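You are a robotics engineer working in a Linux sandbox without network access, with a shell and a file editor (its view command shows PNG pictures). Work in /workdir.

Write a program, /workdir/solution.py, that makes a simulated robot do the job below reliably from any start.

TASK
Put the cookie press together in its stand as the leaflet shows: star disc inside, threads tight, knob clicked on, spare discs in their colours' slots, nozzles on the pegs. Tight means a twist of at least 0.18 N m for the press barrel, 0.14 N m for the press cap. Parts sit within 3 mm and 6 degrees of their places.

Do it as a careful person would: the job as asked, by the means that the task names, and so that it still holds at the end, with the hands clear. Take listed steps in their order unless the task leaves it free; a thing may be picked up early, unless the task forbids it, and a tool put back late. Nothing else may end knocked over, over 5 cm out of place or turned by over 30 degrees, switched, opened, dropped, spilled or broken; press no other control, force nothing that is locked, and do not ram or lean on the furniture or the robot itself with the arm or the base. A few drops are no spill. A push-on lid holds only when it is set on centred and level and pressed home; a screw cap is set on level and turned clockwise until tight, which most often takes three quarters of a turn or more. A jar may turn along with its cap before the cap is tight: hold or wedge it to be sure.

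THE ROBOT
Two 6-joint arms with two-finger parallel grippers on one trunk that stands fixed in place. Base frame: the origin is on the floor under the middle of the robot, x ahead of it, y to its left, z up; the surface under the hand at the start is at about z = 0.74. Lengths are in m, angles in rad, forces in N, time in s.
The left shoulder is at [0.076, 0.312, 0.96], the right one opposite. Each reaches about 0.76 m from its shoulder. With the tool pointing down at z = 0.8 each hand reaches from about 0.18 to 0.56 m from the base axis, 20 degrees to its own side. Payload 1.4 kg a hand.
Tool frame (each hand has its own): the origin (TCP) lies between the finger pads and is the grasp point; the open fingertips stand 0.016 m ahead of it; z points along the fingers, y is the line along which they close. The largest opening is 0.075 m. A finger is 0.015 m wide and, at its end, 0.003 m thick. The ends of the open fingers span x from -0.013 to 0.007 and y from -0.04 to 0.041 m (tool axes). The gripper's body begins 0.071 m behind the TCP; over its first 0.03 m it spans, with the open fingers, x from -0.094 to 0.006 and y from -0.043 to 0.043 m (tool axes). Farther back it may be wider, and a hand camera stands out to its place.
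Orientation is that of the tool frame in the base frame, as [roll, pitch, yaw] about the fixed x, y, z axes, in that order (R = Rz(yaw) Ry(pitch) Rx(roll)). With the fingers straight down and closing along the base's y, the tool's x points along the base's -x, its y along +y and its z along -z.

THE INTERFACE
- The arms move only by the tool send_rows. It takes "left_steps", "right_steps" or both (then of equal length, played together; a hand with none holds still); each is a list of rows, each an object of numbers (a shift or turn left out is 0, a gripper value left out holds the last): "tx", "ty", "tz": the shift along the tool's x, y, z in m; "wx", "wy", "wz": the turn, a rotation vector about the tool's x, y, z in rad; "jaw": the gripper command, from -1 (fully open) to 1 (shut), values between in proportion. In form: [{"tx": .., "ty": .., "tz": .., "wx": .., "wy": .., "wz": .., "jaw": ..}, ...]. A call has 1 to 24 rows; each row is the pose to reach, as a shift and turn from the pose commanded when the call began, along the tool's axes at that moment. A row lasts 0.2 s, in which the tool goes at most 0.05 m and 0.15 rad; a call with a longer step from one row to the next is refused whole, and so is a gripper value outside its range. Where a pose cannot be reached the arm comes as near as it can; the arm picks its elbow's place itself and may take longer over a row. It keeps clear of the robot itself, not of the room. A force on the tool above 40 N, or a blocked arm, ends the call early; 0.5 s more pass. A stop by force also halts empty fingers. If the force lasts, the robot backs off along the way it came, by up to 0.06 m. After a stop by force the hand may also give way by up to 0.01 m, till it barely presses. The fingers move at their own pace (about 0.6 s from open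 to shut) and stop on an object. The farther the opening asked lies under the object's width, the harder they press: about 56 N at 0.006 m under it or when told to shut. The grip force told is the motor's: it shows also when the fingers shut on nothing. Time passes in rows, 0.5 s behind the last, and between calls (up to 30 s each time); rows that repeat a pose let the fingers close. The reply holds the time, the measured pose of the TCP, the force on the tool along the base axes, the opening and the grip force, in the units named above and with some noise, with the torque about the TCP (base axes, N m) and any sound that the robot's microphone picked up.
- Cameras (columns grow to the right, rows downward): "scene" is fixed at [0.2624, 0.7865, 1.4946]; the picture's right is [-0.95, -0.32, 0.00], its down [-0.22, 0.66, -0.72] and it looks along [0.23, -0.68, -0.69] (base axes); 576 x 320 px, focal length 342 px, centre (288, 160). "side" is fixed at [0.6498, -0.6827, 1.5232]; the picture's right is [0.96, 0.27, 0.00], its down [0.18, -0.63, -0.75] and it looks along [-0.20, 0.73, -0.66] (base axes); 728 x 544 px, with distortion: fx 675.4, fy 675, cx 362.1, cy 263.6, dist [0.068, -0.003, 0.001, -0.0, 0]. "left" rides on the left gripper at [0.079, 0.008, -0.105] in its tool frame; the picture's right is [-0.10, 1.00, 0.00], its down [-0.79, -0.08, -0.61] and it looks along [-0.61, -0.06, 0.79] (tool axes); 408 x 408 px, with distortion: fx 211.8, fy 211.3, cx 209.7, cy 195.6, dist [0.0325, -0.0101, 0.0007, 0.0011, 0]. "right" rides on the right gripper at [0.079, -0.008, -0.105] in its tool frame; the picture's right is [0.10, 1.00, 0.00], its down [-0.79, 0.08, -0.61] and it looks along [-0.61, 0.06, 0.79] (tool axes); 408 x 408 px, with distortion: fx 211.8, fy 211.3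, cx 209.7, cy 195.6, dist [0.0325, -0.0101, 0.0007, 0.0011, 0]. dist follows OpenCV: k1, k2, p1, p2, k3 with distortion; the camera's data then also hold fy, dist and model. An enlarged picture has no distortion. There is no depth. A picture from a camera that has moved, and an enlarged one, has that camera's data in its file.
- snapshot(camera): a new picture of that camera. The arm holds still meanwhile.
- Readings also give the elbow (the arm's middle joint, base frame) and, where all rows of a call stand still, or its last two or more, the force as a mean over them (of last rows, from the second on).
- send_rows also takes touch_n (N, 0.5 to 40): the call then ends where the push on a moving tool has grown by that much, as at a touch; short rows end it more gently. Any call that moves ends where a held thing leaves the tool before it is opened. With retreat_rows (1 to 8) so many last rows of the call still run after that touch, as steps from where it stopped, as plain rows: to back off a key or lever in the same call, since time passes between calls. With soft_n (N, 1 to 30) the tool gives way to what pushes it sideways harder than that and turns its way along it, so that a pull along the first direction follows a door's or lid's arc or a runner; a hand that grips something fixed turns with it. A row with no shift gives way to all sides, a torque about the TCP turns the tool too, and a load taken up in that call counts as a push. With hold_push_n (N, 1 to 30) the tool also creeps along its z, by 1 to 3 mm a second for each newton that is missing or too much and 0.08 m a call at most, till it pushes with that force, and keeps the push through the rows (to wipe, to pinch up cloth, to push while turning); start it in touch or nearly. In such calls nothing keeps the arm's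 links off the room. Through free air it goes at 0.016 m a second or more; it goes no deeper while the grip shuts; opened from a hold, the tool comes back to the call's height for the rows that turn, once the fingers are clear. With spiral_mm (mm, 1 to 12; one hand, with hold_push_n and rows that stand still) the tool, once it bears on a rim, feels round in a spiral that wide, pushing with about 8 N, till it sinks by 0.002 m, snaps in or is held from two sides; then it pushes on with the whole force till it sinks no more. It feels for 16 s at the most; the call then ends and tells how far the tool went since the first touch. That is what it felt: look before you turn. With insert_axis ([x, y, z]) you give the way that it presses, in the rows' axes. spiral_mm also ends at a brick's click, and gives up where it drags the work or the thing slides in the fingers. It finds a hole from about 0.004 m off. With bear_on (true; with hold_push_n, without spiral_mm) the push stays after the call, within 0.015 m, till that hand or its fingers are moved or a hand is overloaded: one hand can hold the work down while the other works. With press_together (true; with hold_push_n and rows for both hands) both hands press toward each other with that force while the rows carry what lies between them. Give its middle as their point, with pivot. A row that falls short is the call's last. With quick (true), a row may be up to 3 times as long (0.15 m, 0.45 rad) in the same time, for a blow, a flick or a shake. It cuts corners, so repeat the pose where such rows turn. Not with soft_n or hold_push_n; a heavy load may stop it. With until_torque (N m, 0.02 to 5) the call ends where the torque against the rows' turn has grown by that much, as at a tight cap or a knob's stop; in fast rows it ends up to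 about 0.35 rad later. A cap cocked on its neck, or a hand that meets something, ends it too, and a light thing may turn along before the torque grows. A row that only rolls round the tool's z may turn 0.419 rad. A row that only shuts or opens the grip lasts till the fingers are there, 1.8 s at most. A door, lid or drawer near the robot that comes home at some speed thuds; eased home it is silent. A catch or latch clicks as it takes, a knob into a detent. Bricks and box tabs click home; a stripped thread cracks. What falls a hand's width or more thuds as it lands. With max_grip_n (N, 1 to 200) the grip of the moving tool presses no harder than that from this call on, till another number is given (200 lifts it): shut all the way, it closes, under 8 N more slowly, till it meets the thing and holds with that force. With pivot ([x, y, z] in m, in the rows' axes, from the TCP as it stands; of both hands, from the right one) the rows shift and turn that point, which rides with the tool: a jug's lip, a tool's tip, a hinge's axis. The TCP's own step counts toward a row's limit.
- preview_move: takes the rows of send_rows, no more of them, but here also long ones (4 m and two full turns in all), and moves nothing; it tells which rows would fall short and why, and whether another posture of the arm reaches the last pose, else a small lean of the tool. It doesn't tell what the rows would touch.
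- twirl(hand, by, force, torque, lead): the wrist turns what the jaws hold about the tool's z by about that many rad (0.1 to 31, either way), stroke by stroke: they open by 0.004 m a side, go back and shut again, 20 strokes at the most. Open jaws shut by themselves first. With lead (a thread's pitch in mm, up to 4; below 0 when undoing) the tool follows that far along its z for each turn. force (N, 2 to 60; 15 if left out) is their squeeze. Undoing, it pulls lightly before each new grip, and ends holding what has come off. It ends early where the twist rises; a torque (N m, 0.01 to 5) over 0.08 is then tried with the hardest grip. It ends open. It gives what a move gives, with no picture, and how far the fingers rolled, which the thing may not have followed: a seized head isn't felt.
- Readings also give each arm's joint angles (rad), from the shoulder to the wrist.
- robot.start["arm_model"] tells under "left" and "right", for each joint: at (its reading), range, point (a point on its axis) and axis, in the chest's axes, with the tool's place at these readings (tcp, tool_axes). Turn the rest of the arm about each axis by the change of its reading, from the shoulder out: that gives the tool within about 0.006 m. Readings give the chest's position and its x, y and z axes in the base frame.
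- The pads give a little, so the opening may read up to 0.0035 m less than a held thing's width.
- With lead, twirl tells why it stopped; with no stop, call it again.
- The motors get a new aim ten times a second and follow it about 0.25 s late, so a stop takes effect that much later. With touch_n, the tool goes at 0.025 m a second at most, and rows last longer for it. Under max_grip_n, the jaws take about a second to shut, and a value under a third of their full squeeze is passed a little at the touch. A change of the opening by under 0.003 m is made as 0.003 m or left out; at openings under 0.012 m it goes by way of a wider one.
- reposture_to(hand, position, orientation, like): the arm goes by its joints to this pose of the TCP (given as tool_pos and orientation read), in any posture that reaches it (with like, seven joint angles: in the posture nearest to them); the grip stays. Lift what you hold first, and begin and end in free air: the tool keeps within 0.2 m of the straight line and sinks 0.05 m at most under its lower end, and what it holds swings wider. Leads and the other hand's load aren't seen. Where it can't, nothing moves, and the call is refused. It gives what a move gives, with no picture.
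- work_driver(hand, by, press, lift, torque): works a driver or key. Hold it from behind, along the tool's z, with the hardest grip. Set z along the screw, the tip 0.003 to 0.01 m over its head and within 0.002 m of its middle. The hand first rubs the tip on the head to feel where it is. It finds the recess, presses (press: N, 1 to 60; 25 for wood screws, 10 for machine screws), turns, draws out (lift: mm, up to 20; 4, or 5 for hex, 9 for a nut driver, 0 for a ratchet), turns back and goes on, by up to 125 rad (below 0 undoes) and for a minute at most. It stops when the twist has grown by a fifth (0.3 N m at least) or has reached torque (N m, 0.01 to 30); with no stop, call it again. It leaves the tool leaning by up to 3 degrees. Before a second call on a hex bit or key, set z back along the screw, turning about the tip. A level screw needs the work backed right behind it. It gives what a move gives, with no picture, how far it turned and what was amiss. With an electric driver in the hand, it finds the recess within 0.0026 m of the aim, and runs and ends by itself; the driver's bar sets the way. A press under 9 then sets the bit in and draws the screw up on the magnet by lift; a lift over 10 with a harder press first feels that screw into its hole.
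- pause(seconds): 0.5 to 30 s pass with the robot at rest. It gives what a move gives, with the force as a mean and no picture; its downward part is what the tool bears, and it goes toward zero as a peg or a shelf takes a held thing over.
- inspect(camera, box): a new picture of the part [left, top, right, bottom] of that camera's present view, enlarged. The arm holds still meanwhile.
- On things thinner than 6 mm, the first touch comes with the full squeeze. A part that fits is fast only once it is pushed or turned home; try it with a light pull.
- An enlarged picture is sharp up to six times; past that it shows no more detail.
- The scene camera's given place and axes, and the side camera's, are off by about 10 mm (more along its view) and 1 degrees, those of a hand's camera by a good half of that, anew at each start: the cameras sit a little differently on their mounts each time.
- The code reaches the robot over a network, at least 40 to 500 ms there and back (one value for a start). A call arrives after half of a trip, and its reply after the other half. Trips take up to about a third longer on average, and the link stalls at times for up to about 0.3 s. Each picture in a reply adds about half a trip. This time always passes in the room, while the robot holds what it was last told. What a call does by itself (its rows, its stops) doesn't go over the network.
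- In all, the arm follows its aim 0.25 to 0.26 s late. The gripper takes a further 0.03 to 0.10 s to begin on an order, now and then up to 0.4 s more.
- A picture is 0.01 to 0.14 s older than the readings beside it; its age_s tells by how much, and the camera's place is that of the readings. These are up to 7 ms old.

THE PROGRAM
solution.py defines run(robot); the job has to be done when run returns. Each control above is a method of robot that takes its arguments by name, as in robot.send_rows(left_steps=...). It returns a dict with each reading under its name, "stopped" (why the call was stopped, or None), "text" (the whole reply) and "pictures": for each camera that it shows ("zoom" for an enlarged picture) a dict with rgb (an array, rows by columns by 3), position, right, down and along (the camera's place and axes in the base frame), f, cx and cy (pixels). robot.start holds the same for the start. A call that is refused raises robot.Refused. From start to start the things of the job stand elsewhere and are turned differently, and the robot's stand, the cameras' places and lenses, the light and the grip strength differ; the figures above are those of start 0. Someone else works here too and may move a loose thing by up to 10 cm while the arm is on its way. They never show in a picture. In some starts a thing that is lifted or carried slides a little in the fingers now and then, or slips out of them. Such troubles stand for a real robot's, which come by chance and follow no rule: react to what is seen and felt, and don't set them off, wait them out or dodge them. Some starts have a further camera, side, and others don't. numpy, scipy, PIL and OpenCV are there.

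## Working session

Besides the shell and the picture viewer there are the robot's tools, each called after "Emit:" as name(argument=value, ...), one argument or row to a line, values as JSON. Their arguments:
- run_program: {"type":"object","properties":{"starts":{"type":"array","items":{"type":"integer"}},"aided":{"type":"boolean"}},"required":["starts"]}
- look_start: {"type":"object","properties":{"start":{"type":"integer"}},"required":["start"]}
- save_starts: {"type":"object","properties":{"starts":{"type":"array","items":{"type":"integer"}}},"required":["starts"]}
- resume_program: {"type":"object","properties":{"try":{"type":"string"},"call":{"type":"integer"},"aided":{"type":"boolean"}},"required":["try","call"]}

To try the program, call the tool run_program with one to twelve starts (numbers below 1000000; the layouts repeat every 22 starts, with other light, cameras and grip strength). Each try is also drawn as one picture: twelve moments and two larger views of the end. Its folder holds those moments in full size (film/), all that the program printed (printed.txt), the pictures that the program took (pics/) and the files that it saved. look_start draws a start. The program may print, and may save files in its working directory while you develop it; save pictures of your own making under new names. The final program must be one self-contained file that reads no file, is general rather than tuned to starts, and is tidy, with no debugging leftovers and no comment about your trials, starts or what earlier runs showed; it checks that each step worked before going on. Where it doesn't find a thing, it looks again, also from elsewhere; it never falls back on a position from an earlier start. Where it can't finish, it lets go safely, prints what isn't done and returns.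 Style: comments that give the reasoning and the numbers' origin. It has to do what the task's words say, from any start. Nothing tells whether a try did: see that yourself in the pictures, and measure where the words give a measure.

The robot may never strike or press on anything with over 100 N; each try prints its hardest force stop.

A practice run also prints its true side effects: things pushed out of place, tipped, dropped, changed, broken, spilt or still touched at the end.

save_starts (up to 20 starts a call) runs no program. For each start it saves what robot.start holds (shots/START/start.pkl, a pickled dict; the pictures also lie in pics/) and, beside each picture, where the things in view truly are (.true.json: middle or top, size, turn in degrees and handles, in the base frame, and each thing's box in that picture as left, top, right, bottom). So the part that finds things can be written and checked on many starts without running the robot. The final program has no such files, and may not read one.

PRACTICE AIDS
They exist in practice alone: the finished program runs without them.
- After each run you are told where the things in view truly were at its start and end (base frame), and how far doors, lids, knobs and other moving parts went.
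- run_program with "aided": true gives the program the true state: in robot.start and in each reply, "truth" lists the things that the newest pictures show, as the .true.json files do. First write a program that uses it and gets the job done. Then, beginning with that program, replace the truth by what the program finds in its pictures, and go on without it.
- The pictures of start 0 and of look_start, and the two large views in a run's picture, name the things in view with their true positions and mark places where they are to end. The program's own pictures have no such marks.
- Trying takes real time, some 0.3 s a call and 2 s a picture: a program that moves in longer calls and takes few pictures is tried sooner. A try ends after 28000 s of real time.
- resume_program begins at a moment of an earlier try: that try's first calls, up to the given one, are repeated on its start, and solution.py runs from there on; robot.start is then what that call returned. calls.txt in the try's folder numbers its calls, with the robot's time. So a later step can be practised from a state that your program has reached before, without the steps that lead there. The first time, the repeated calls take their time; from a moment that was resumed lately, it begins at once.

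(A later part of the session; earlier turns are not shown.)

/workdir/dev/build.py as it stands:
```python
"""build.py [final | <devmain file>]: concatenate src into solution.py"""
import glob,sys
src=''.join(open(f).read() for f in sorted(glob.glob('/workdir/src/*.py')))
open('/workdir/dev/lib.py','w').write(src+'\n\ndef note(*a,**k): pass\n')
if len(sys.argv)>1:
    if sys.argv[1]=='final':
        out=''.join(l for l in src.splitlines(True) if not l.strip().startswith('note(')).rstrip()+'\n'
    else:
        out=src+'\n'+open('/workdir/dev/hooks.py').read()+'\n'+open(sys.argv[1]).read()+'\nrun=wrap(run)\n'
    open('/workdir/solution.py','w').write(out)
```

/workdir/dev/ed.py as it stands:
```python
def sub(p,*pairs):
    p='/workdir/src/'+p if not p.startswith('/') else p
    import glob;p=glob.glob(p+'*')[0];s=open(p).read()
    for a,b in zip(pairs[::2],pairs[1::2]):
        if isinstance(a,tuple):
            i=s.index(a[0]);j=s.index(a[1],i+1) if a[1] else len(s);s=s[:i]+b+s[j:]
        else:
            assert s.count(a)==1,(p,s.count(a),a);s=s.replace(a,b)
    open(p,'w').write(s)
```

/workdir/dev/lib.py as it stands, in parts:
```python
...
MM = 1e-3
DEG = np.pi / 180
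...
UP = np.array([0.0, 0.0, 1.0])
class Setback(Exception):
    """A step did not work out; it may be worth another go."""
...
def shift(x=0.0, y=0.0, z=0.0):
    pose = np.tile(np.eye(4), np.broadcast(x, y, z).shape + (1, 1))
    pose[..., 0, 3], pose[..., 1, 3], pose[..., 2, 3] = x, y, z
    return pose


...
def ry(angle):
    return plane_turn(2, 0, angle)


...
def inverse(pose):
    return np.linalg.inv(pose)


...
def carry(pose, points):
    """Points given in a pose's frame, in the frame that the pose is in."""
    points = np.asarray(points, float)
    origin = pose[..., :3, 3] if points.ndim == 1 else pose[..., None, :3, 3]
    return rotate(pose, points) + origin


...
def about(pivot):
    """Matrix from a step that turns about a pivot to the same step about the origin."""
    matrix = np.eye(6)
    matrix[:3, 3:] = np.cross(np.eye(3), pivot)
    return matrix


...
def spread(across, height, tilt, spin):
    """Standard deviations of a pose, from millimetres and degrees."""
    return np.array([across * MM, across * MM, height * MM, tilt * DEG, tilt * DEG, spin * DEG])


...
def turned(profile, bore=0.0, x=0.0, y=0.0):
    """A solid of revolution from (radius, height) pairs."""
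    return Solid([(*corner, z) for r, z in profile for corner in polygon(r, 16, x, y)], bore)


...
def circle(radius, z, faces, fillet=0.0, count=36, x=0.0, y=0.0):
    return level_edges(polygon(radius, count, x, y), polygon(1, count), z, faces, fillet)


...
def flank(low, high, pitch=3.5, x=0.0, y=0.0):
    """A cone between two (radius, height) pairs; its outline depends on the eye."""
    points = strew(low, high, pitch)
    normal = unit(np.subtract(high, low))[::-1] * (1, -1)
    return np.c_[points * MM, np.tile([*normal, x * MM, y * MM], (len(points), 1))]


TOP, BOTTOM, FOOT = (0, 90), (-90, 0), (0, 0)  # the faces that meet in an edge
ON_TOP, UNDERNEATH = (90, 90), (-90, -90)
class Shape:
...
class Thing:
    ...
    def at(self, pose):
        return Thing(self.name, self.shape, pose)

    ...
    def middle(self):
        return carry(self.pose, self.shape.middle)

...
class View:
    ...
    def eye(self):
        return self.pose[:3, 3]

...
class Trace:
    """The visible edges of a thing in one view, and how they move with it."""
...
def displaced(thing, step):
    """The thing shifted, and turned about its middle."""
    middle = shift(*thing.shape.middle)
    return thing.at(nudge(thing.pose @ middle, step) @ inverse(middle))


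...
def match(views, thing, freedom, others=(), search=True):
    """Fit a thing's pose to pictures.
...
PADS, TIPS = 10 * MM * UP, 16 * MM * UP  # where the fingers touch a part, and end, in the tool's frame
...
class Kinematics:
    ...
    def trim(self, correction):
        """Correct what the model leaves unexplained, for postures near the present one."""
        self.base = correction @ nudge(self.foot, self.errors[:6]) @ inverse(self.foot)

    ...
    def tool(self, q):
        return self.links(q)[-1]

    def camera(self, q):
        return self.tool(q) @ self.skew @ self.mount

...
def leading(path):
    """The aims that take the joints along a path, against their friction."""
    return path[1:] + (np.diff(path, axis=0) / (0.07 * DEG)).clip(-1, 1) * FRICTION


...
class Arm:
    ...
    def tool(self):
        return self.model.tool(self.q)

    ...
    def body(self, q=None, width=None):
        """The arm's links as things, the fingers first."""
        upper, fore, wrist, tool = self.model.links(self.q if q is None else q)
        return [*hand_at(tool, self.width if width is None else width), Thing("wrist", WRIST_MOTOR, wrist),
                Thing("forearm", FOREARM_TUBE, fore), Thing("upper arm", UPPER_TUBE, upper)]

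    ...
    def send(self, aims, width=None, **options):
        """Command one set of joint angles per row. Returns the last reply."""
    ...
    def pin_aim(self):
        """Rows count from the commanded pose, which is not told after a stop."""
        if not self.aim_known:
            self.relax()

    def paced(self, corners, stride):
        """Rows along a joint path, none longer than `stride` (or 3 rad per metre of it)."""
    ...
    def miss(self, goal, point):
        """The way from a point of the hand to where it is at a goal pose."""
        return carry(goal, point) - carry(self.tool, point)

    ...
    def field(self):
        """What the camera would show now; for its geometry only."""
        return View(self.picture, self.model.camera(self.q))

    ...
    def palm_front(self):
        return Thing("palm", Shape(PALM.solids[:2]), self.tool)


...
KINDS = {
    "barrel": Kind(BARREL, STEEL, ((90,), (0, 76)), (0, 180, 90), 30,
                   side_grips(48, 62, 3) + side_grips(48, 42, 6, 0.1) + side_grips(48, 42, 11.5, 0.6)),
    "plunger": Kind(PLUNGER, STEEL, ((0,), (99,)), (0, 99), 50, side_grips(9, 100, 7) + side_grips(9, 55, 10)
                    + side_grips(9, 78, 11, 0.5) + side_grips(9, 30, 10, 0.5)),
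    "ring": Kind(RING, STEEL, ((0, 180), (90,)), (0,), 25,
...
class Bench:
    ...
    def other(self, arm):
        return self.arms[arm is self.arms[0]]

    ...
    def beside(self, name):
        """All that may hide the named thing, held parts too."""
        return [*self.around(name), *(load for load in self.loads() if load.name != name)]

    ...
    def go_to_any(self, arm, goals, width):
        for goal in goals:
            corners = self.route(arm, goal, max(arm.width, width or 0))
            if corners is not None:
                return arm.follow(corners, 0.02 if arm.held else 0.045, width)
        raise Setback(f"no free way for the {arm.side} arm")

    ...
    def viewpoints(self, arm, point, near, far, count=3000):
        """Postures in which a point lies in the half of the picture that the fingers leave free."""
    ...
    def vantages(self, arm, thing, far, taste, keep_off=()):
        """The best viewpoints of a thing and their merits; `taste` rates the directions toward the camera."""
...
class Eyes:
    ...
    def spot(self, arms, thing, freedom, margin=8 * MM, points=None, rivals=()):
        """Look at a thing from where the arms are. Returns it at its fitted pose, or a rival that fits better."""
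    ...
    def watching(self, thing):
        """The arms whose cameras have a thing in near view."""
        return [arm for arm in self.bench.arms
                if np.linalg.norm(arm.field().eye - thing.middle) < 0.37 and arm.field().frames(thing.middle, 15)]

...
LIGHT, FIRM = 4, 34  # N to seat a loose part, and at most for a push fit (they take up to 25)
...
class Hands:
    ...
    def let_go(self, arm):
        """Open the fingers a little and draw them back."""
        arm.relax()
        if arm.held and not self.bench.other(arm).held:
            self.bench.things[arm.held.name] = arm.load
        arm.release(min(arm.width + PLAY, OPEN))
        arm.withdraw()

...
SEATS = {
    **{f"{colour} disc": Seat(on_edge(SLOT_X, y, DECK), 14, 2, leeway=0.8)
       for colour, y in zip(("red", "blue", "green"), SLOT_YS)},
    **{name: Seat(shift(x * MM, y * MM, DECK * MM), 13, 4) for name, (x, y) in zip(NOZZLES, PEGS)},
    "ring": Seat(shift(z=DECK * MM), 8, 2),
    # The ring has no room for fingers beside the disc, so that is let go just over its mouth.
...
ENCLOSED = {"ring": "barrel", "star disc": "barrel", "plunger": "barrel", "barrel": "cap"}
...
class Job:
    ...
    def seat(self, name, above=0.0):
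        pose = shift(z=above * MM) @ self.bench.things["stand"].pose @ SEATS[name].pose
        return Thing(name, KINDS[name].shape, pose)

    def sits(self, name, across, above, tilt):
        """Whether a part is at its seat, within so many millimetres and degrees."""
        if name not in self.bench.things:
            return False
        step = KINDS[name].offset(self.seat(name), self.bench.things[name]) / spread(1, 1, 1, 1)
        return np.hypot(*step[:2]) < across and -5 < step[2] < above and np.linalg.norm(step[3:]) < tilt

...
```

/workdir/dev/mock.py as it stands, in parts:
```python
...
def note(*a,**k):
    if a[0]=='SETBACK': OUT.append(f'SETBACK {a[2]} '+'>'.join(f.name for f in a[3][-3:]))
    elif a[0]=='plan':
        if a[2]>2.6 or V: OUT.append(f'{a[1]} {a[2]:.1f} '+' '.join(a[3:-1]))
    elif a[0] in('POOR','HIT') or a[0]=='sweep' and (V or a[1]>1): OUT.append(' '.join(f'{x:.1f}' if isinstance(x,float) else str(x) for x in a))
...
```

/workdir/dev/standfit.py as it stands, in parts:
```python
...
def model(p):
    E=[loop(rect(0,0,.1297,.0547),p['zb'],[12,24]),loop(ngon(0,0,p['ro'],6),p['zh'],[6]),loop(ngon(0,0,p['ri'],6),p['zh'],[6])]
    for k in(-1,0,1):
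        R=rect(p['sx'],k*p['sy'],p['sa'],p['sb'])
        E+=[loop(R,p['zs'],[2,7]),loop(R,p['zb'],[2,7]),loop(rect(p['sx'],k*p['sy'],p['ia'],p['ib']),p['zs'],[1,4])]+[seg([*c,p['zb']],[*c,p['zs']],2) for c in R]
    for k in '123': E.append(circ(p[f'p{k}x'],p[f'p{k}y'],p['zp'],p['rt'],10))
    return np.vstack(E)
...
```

```bash
cd /workdir && grep -ho "heard:[^|]*" runs/04[34]_*/log.txt | sed 's/[0-9.]\+//g' | sort | uniq -c | sort -rn | head; cd dev && cat > e12.py <<'E'
from ed import sub
sub('15', ('KNOB = Shape(', None), '''KNOB = Shape([turned([(11, 8.7), (19, 12.5), (19, 21), (16, 24), (3, 26)]), turned([(11, 0), (11, 10)])],
             [circle(19, 23.8, TOP, 3), circle(19, 12.5, (-65, 0), 1), circle(11, 0, BOTTOM, count=20),
              circle(6.3, 0, UNDERNEATH, count=10)],
             [flank((19, 13.5), (19, 21), 2.5), flank((11, 0), (11, 8.7), 2.5)])


''')
sub('30', '''        """Run along a joint path through free air."""
        self.pin_aim()
        self.send(self.paced(np.vstack([self.aim, leading(corners)]), stride), width)
''', '''        """Run along a joint path through free air."""
        self.pin_aim()
        self.send(self.paced(np.vstack([self.aim, leading(corners)]), stride), width)
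        if self.aim[2] < 0.8:  # with a nearly straight elbow, the arm swings on for over a second
            self.send([self.aim] * 6)
''')
sub('40', ('    def vantages(', '        choice = self.viewpoints(arm, point, 0.22'), '''    def vantages(self, arm, thing, below, far, taste, keep_off=()):
        """The best viewpoints of a thing and their merits; `taste` rates the directions toward the camera.

        They aim somewhat below the thing, so that what it stands on shows too.
        """
        point = thing.middle - below * UP
''', 'self.vantages(arm, thing, 0.45, taste)', 'self.vantages(arm, thing, 0.025, 0.45, taste)')
sub('65', ('    def spot(', '        points, others ='), '''    def spot(self, arms, thing, freedom, margin=8 * MM, points=None, rivals=(), outsiders=()):
        """Look at a thing from where the arms are. Returns it at its fitted pose, or a rival that fits better.

        Outsiders are far-fetched poses, to be tried only if nothing else fits.
        """
''',
'''            best = max((match(views, displaced(thing, step), freedom, others) for step in steps),
''', '''            guesses = [*(displaced(thing, step) for step in steps), *outsiders]
            best = max((match(views, guess, freedom, others) for guess in guesses),
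''',
('        load = self.spot(arms or [arm]', '    def watching('), '''        pivot = about(carry(arm.tool, PADS) - load.middle)
        toppled = [displaced(load, np.r_[0, 0, 0, arm.tool[:3, 1] * turn * DEG]) for turn in range(-90, 91, 15)]
        load = self.spot(arms or [arm], load, pivot @ freedom, outsiders=toppled)
        arm.held = load.at(inverse(arm.tool) @ load.pose)

    def in_sight(self, arm, thing):
        """Whether enough of a thing shows to place the camera by it."""
        return Trace(arm.field(), thing, [*self.bench.beside(thing.name), *arm.body()[:2], arm.palm_front()]).count > 60

    def register(self, arm, point, landmark=None):
        """Trim an arm's model so that it sees the stand, near a point, right where it is.

        From the top of the press little of the stand may show; a part that is screwed on is a landmark there.
        """
        stand, correction, doubt = self.bench.things["stand"], np.eye(4), 4
        point = np.r_[point[:2], stand.middle[2]]
        arm.model.trim(correction)
        if self.in_sight(arm, stand):
            seen = self.spot([arm], stand, about(point - stand.middle) * spread(2.5, 2, 0.4, 0.6), 0.08, point[None])
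            correction, doubt = stand.pose @ inverse(seen.pose), 1
            arm.model.trim(correction)
        part = self.bench.things.get(landmark)
        if part and self.in_sight(arm, part):
            seen = self.spot([arm], part, spread(doubt, doubt, 0.01, 0.01), 12 * MM)
            arm.model.trim(part.pose @ inverse(seen.pose) @ correction)

''',
'''        choice, _ = self.bench.vantages(helper, thing, 0.34, lambda sights: np.abs(np.cross(sights, sight)[:, 2]),
''', '''        below = max(0.025, 0.4 * (thing.middle[2] - self.bench.things["stand"].middle[2]))
        choice, _ = self.bench.vantages(helper, thing, below, 0.34, lambda sights: np.abs(np.cross(sights, sight)[:, 2]),
''',
'def examine(self, name):', 'def examine(self, name, landmark=None):',
'if arm not in self.watching(thing):', 'if arm not in self.watching(thing) or not self.in_sight(arm, self.bench.things["stand"]):',
'self.register(arm, thing.middle)', 'self.register(arm, thing.middle, landmark)')
sub('70', 'self.eyes.register(watcher, goal.middle)', 'self.eyes.register(watcher, goal.middle, seat.landmark)',
'''            righted = arm''', '''            if np.linalg.norm(step[3:]) > (10 if attempt else 25) * DEG:
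                raise Setback(f"the {goal.name} is askew in the fingers")
            righted = arm''',
'def press(self, arm, tool, point, most, snaps):', 'def press(self, arm, tool, point, seat):',
'while push <= most and left', 'while push <= seat.most_push(left) and left',
'''            steer += 0.6 * (aside - aside.clip(-1.5 * MM, 1.5 * MM))  # a long part buckles aside, and then jams
''', '''            if not seat.snaps:
                steer += 0.6 * (aside - aside.clip(-1.5 * MM, 1.5 * MM))  # a long part buckles aside, and then jams
''',
'if snaps else', 'if seat.snaps else',
'self.press(arm, tool, point, seat.push, seat.snaps)', 'self.press(arm, tool, point, seat)')
sub('80', '''    push: float = LIGHT
''', '''    push: float = LIGHT
    landmark: str = None  # the highest part that is screwed on by then
''', '''        return self.entry * MM + 0.02
''', '''        return self.entry * MM + 0.02

    def most_push(self, left):
        """A snap fit goes freely up to its catch; held up higher, it has missed and would glance off."""
        return LIGHT if self.snaps and left > (self.guided + 2) * MM else self.push
''',
'85, 81, ("barrel",), FIRM)', '85, 81, ("barrel",), FIRM, "barrel")',
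'("plunger", "barrel"), sink=5.5', '("plunger", "barrel"), landmark="barrel", sink=5.5',
'12, 5, ("plunger",), FIRM, snaps=True, leeway=1.5', '13, 5, ("plunger",), FIRM, "cap", snaps=True, leeway=1.5',
'if not {name, ENCLOSED.get(name)} <= self.done:', 'if not (name in self.done and self.sits(ENCLOSED.get(name), 6, 12, 15)):',
'''    def take_stock(self):''', '''    def examine(self, name):
        return self.eyes.examine(name, SEATS[name].landmark)

    def take_stock(self):''',
'''            finally:
                self.hands.let_go(arm)
''', '''            finally:
                if "snap" in arm.sounds or seat.most_push(np.linalg.norm(arm.miss(tool, point))) == FIRM:
                    self.hands.let_go(arm)
''')
import glob;p=glob.glob('/workdir/src/80*')[0];s=open(p).read();open(p,'w').write(s.replace('self.eyes.examine(name)','self.examine(name)'))
E
python3 e12.py && cd .. && python3 dev/build.py dev/m0.py && cat dev/m_res.py; grep -h "spot plunger" runs/044_start12[0-4]/log.txt | tail -30 | cut -c1-90
```

```text
     11 heard: snap
      3 heard: snap 
      2 heard: thud 
def run(robot):
    job=restore(robot,'039_start101',1036);job.setbacks.clear();job.setbacks.update({n:99 for n in [*NOZZLES,'barrel']})
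    job.bench.things['star disc']=job.seat('star disc')
    job.run()
[1052 1147s] spot plunger 1 0.8694 118 [-0.5 0.2 1.3 0. 0.1 -0. ]
[1060 1155s] spot plunger 2 0.8158 223 [-0.7 -0.7 0.9 -0.1 0.1 0. ]
[1068 1161s] spot plunger 2 0.8063 223 [ 0. 0. -0. 0.1 -0. 0. ]
[1074 1164s] spot plunger 2 0.8304 223 [ 0.1 0. 0. -0.1 0.1 0. ]
[1084 1171s] spot plunger 2 0.8164 223 [ 0.2 0.1 -0.1 -0.1 -0.1 -0. ]
[1125 1211s] spot plunger 2 0.7736 76 [-0.2 0.2 0.9 0.1 0.1 0. ]
[1151 1243s] spot plunger 2 0.8002 62 [-0. -0. 0.2 -0. -0.1 0. ]
[1397 1513s] spot plunger 2 0.71 41 [-0.1 0. 0.4 0.1 -0.1 0. ]
[1570 1701s] spot plunger 2 0.6753 52 [-0. -0.1 0.3 0.5 -0.8 0. ]
[890 959s] spot plunger 1 0.764 98 [-1.1 -0.3 -0.5 -0. -0.2 -0. ]
[895 962s] spot plunger 1 0.7433 93 [-0.1 -0.6 -0.5 0. 0. -0.1]
[907 973s] spot plunger 1 0.5202 56 [-0.8 0.7 0.8 -0.2 -1.7 0.6]
[910 980s] spot plunger 1 0.7649 56 [ 0. 11.1 -14.4 11.3 8.5 6.2]
[912 984s] spot plunger 1 0.7874 119 [-2.8 -1.4 -1.5 1.5 1.6 3.9]
[917 988s] spot plunger 1 0.7614 115 [ 0.5 -0.3 0.4 0. -0.1 0.1]
[931 1003s] spot plunger 1 0.8202 114 [-0.1 0.4 -0.4 0.1 0.1 0.1]
[939 1016s] spot plunger 2 0.6467 224 [ 0.3 -0. -0.4 -0.8 -1.8 -0. ]
[944 1020s] spot plunger 2 0.6942 223 [ 0.2 -0.2 -0.2 -0.1 0.1 -0. ]
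[996 1065s] spot plunger 2 0.7194 76 [-1.2 1.3 -1. 0.4 0.3 0. ]
[1020 1096s] spot plunger 2 0.5725 65 [ 0.4 -0.2 0.1 0.6 0.7 -0. ]
[1265 1355s] spot plunger 2 0.6071 52 [-0.1 0.2 0.1 -0.9 -0.1 0. ]
[1409 1525s] spot plunger 2 0.6641 53 [ 0.2 -0.1 -0.2 0.1 0.5 -0. ]
[868 1275s] spot plunger 1 0.8215 126 [-1.7 -2.9 0.9 0.5 0.7 -0. ]
[873 1281s] spot plunger 1 0.8539 126 [-0.2 -0.1 0.1 0.1 0.1 -0. ]
[884 1294s] spot plunger 1 0.8304 119 [-1.1 1.4 1. 0.6 0.4 -0. ]
[891 1304s] spot plunger 2 0.7638 226 [ 0.1 -0.7 -1. -0.7 -0.9 0. ]
[900 1316s] spot plunger 2 0.7707 226 [ 0.1 0.2 -0.5 0.2 -0. 0. ]
[939 1362s] spot plunger 2 0.7376 76 [-0.1 0.9 1.4 0. 0.1 -0. ]
[964 1401s] spot plunger 2 0.85 59 [ 0. 0. -0. -0.1 -0.1 0. ]
[1220 1753s] spot plunger 2 0.7476 53 [-0. -0.1 0.2 0.1 0.1 -0. ]
```

```bash
cd /workdir/dev && cat > e13.py <<'E'
from ed import sub
sub('65', ('        pivot = about(carry(arm.tool, PADS)', '        arm.held = load.at'), '''        pivoted = arm.tool @ shift(*PADS) @ ry(np.arange(-90, 91, 15) * DEG) @ shift(*-PADS) @ arm.held.pose
        load = self.spot(arms or [arm], load, about(carry(arm.tool, PADS) - load.middle) @ freedom,
                         outsiders=[*map(load.at, pivoted)])
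''')
E
python3 e13.py && cd .. && python3 dev/build.py dev/m0.py && cat dev/all.sh && head -c 2500 dev/mock.py
```

```text
#!/bin/bash
cd /workdir/dev; python3 mock.py 0 1 2 3 4 5 6 7 8 9 10 > /tmp/a.txt 2>&1 & sleep 2; python3 mock.py 11 12 13 14 15 16 17 18 19 20 21 > /tmp/b.txt 2>&1; wait; cat /tmp/a.txt /tmp/b.txt | cut -c1-${W:-900}
"""mock.py layouts...: the whole job on a kinematic stand-in, to find planning faults"""
from util import *
import traceback
exec(open('world.py').read());exec(open('world.py').read(),vars(lib))
np.set_printoptions(precision=1,suppress=True,linewidth=200)
OUT=[];V=int(os.environ.get('V',0))
def note(*a,**k):
    if a[0]=='SETBACK': OUT.append(f'SETBACK {a[2]} '+'>'.join(f.name for f in a[3][-3:]))
    elif a[0]=='plan':
        if a[2]>2.6 or V: OUT.append(f'{a[1]} {a[2]:.1f} '+' '.join(a[3:-1]))
    elif a[0] in('POOR','HIT') or a[0]=='sweep' and (V or a[1]>1): OUT.append(' '.join(f'{x:.1f}' if isinstance(x,float) else str(x) for x in a))
lib.note=note;lib.tr=lambda *a:'';lib.fresh=lambda *a:'';lib.checkpoint=lambda j,s:globals().__setitem__('STEP',s);lib.traceback=traceback
Arm.q=property(lambda s:s.__dict__.get('_q',s.reading('joint angles')[JOINTS]));Arm.width=property(lambda s:s.__dict__.get('_w',OPEN))
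ROWS=[0]
def send(s,aims,width=None,**o):
    if np.isnan(aims).any(): raise Setback('stretched')
    aims=np.array(aims);ROWS[0]+=len(aims)+2.5
    if (aims<s.model.limits[:,0]-.01).any() or (aims>s.model.limits[:,1]+.01).any(): raise Setback('limit')
    for aim in aims: s.aim,s.lag=aim,(s.lag+aim-s.aim).clip(-FRICTION,FRICTION)
    s._q=s.aim-s.lag
    if width is not None and not o.get('max_grip_n',200)<200: s._w=width
Arm.send=send
def pin(s):
    s.aim,s.aim_known,s.lag=s.q,True,np.zeros(6)
Arm.relax=pin
Arm.grip=lambda s,f:setattr(s,'_w',s._w-PLAY if s._w<OPEN else .05)
def spot(s,arms,thing,freedom,margin=0,points=None):
    n=[]
    for a in arms:
        v=a.field();v.blockers=[*a.body()[:2],a.palm_front(),*s.bench.other(a).body()];n.append(Trace(v,thing,s.bench.beside(thing.name)).count)
    if sum(n)<25 or V and min(n)<20: note('POOR',STEP,thing.name,n,traceback.extract_stack()[-2].name)
    if sum(n)<6: raise Setback('unseen '+thing.name)
    return thing
Eyes.spot=spot
_lu=Hands.line_up
def line_up(s,arm,*a):
    r=_lu(s,arm,*a)
    if len(s.eyes.watching(arm.load))<2: note('POOR',STEP,'one watcher')
    return r
Hands.line_up=line_up
def press(s,arm,tool,point,most,snaps): arm.send([arm.model.solve(tool)]);arm._q=arm.aim;return True
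Hands.press=press
def stroke(s,arm,path,limit=np.inf): arm.send(leading(path));return [0.]*(len(path)//2-1)+[9. if np.isfinite(limit) else 0]
Hands.stroke=stroke
def arrow_from(s,barrel,side):
    arm=s.bench.face(barrel,lambda sights:3*sights@side);d=arm.field().eye-barrel.middle;OUT.append(f'arrow {arm.side
```

```bash
cd /workdir/dev && sed -i 's/def spot(s,arms,thing,freedom,margin=0,points=None):/def spot(s,arms,thing,freedom,margin=0,points=None,**k):/; s/def press(s,arm,tool,point,most,snaps)/def press(s,arm,tool,point,seat)/' mock.py && python3 - <<'E'
s=open('/workdir/dev/mock.py').read()
s=s.replace("_lu=Hands.line_up\n","""_rg=Eyes.register
def register(s,arm,point,landmark=None):
    a=s.in_sight(arm,s.bench.things['stand']);b=landmark and s.in_sight(arm,s.bench.things[landmark])
    if not a or landmark and not b: note('POOR',STEP,'H' if arm.held else 'w','S' if a else '-','L' if b else '-',traceback.extract_stack()[-2].name[:2])
    return _rg(s,arm,point,landmark)
Eyes.register=register
_lu=Hands.line_up
""")
open('/workdir/dev/mock.py','w').write(s)
E
export OPENBLAS_NUM_THREADS=1; W=500 timeout 570 bash all.sh
```

```text
0 23s ok | POOR cap w S - ex | POOR cap w S - ex | POOR cap w S - ex | POOR cap w S - ex
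1 21s ok | sweep 1.1 left 21 37.5 | POOR plunger H - - li | POOR plunger H - L li | POOR cap w S - ex | POOR cap w S - ex | sweep 1.1 left 21 37.5 | POOR cap w S - ex | POOR cap w S - ex
2 24s ok | POOR cap w S - ex | POOR cap w S - ex | POOR cap w S - ex | POOR cap w S - ex
3 28s ok | POOR plunger H - L li | POOR plunger H - L li | POOR cap w S - ex | POOR cap w S - ex | POOR cap w S - ex | POOR cap w S - ex
4 28s ok | POOR plunger H - L li | POOR plunger H - L li | POOR cap H S - li | POOR cap H S - li | POOR cap w S - ex | POOR cap w S - ex | POOR cap w S - ex | POOR cap w S - ex
5 33s ok | third nozzle 3.2 L25/-67 (0.32,0.22,t106) L25/-112 R25/45 | POOR plunger H - L li | POOR plunger H - L li | POOR cap w S - ex | POOR cap w S - ex | POOR cap w S - ex | POOR cap w S - ex
6 22s ok | POOR plunger H - L li | POOR plunger H - L li | POOR cap w S - ex | POOR cap w S - ex | POOR cap w S - ex | POOR cap w S - ex
7 25s ok | POOR barrel H - - li | POOR barrel H - - li | POOR plunger H - L li | POOR plunger H - L li | POOR cap H S - li | POOR cap H S - li | POOR cap w S - ex | POOR cap w S - ex | POOR cap w S - ex | POOR cap w S - ex
8 22s ok | POOR plunger H - L li | POOR plunger H - L li | POOR cap w S - ex | POOR cap w S - ex | POOR cap w S - ex | POOR cap w S - ex | POOR knob H - L li | POOR knob H - L li
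9 25s ok | POOR cap w S - ex | POOR cap w S - ex | POOR cap w S - ex | POOR cap w S - ex
10 21s ok | POOR cap w S - ex | POOR cap w S - ex | POOR cap w S - ex | POOR cap w S - ex
11 25s ok | POOR plunger H - L li | POOR plunger H - L li | POOR cap w S - ex | POOR cap w S - ex | POOR cap w S - ex | POOR cap w S - ex
12 24s ok | POOR cap w S - ex | POOR cap w S - ex | POOR cap w S - ex | POOR cap w S - ex
13 31s ok | second nozzle 2.9 L25/-120 R25/30 (0.32,0.03,t0) L25/22 | POOR plunger H - L li | POOR plunger H - L li | POOR cap H - L li | POOR cap H - L li | POOR cap w S - ex | POOR cap w S - ex | POOR cap w S - ex | POOR cap w S - ex | POOR knob H - L li | POOR knob H - L li
14 35s ok | third nozzle inf  | third nozzle 3.3 L25/-60 (0.32,0.00,t106) R25/-128 L25/30 | third nozzle 2.7 R25/-150 L25/30 | POOR plunger H - L li | POOR plunger H - L li | POOR cap w S - ex | POOR cap w S - ex | POOR cap w S - ex | POOR cap w S - ex
15 26s ok | POOR plunger H - L li | POOR plunger H - L li | POOR cap w S - ex | POOR cap w S - ex | POOR cap w S - ex | POOR cap w S - ex
16 20s ok | POOR cap w S - ex | POOR cap w S - ex | POOR cap w S - ex | POOR cap w S - ex
17 21s ok | POOR barrel ring [20] line_up | POOR barrel one watcher | POOR plunger H - L li | POOR plunger H - L li | POOR cap w S - ex | POOR cap w S - ex | POOR cap w S - ex | POOR cap w S - ex | POOR knob H - L li
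18 25s ok | POOR plunger H - - li | POOR plunger H - - li | POOR cap w S - ex | POOR cap w S - ex | POOR cap w S - ex | POOR cap w S - ex | POOR knob H - L li | POOR knob H - L li
19 23s ok | POOR plunger H - L li | POOR plunger H - L li | POOR cap w S - ex | POOR cap w S - ex | POOR cap w S - ex | POOR cap w S - ex
20 23s ok | POOR cap H S - li | POOR cap H S - li | POOR cap w S - ex | POOR cap w S - ex | POOR cap w S - ex | POOR cap w S - ex
21 22s ok | POOR cap w S - ex | POOR cap w S - ex | POOR cap w S - ex | POOR cap w S - ex
```

```bash
cd /workdir/dev && cat > e14.py <<'E'
from ed import sub
sub('65', '''        return Trace(arm.field(), thing, [*self.bench.beside(thing.name), *arm.body()[:2], arm.palm_front()]).count > 60
''', '''        trace = Trace(arm.field(), thing, [*self.bench.beside(thing.name), *arm.body()[:2], arm.palm_front()])
        return trace.count > (30 if thing.name in KINDS else 60)
''', 'From the top of the press little of the stand may show; a part that is screwed on then serves too.', 'Over the press little of the stand may show, so a part of the press serves as a second landmark.')
sub('80', 'the highest part that is screwed on by then', 'the highest part that stands fast by then',
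'''("ring",), sink=6.5, twist=0.18, wrench=''', '''("ring",), landmark="ring", sink=6.5, twist=0.18,
                   wrench=''')
E
python3 e14.py && cd .. && python3 dev/build.py dev/m0.py && cd dev && OPENBLAS_NUM_THREADS=1 python3 mock.py 1 7 18 17; cd ..; python3 dev/build.py dev/m0.py
```

```text
Traceback (most recent call last):
  File "/workdir/dev/e14.py", line 2, in <module>
    sub('65', '''        return Trace(arm.field(), thing, [*self.bench.beside(thing.name), *arm.body()[:2], arm.palm_front()]).count > 60
    ~~~^^^^^^^^^^^^^^^^^^^^^^^^^^^^^^^^^^^^^^^^^^^^^^^^^^^^^^^^^^^^^^^^^^^^^^^^^^^^^^^^^^^^^^^^^^^^^^^^^^^^^^^^^^^^^^^^^^^^^^^^^^^^^^^^^^
    ''', '''        trace = Trace(arm.field(), thing, [*self.bench.beside(thing.name), *arm.body()[:2], arm.palm_front()])
    ^^^^^^^^^^^^^^^^^^^^^^^^^^^^^^^^^^^^^^^^^^^^^^^^^^^^^^^^^^^^^^^^^^^^^^^^^^^^^^^^^^^^^^^^^^^^^^^^^^^^^^^^^^^^^^^^^^^^^^
            return trace.count > (30 if thing.name in KINDS else 60)
            ^^^^^^^^^^^^^^^^^^^^^^^^^^^^^^^^^^^^^^^^^^^^^^^^^^^^^^^^
    ''', 'From the top of the press little of the stand may show; a part that is screwed on then serves too.', 'Over the press little of the stand may show, so a part of the press serves as a second landmark.')
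    ^^^^^^^^^^^^^^^^^^^^^^^^^^^^^^^^^^^^^^^^^^^^^^^^^^^^^^^^^^^^^^^^^^^^^^^^^^^^^^^^^^^^^^^^^^^^^^^^^^^^^^^^^^^^^^^^^^^^^^^^^^^^^^^^^^^^^^^^^^^^^^^^^^^^^^^^^^^^^^^^^^^^^^^^^^^^^^^^^^^^^^^^^^^^^^^^^^^^^^^^^^^^^^
  File "/workdir/dev/ed.py", line 8, in sub
    assert s.count(a)==1,(p,s.count(a),a);s=s.replace(a,b)
           ^^^^^^^^^^^^^
AssertionError: ('/workdir/src/65_eyes.py', 0, 'From the top of the press little of the stand may show; a part that is screwed on then serves too.')
```

```bash
cd /workdir/dev && sed -i 's/a part that is screwed on then serves too\./a part that is screwed on is a landmark there./' e14.py && python3 e14.py && OPENBLAS_NUM_THREADS=1 python3 mock.py 1 7 18 17; cd ..; python3 dev/build.py dev/m0.py
```

```text
1 20s ok | sweep 1.1 left 21 37.5 | POOR plunger H - - li | POOR plunger H - L li | sweep 1.1 left 21 37.5 | POOR cap w S - ex
7 26s ok | POOR barrel H - L li | POOR barrel H - L li | POOR plunger H - L li | POOR plunger H - L li | POOR cap H S - li | POOR cap w S - ex | POOR cap w S - ex
18 25s ok | POOR plunger H - - li | POOR plunger H - L li | POOR cap w S - ex | POOR knob H - L li | POOR knob H - L li
17 15s Not done: barrel, plunger, cap, knob | POOR barrel H S - li | POOR barrel ring [20] line_up | POOR barrel H S - li | POOR barrel one watcher | POOR barrel ring [0] register | SETBACK unseen ring register>register>spot
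```

```bash
cd /workdir/dev && cat > e15.py <<'E'
from ed import sub
sub('65', '''        trace = Trace(arm.field(), thing, [*self.bench.beside(thing.name), *arm.body()[:2], arm.palm_front()])
        return trace.count > (30 if thing.name in KINDS else 60)
''', '''        blockers = [*self.bench.beside(thing.name), *arm.body()[:2], arm.palm_front(), *self.bench.other(arm).body()]
        return Trace(arm.field(), thing, blockers).count > (30 if thing.name in KINDS else 60)
''')
E
python3 e15.py && sed -i "s/note('POOR',STEP,'one watcher')/note('POOR',STEP,'one watcher',[(a.side,bool(a.held),round(np.linalg.norm(a.field().eye-arm.load.middle),3),a.field().project(arm.load.middle)) for a in s.bench.arms],show(hold_of(arm)))/" mock.py && OPENBLAS_NUM_THREADS=1 python3 mock.py 17
```

```text
17 22s ok | POOR barrel H S - li | POOR barrel ring [20] line_up | POOR barrel H S - li | POOR barrel one watcher [('left', True, np.float64(0.153), array([211.6, 193. ])), ('right', False, np.float64(0.681), array([372.1, 176.5]))] L48/0 | POOR barrel w S - ex | POOR plunger H - L li | POOR plunger H - L li | POOR cap w S - ex | POOR knob H - L li
```

```bash
cd /workdir/dev && cat > e16.py <<'E'
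from ed import sub
sub('65', 'def watching(self, thing):', 'def watching(self, thing, within=0.46):', '< 0.37 and', '< within and',
('        choice, _ = self.bench.vantages(helper', '    def arrow_from'), '''        keep_off = [link for q in postures for link in other.body(q)]
        for far in (0.34, 0.44):
            choice, _ = self.bench.vantages(helper, thing, below, far,
                                            lambda sights: np.abs(np.cross(sights, sight)[:, 2]), keep_off)
            if len(choice):
                return self.bench.go_to_any(helper, choice, 0.0)

''', 'if arm not in self.watching(thing) or', 'if arm not in self.watching(thing, 0.37) or')
E
python3 e16.py && OPENBLAS_NUM_THREADS=1 python3 mock.py 17; cd ..; python3 dev/build.py dev/m0.py; cp -r src src_045
```

```text
17 23s ok | POOR barrel H S - li | POOR barrel H S - li | POOR plunger H - L li | POOR plunger H - L li | POOR cap w S - ex | POOR knob H - L li
```

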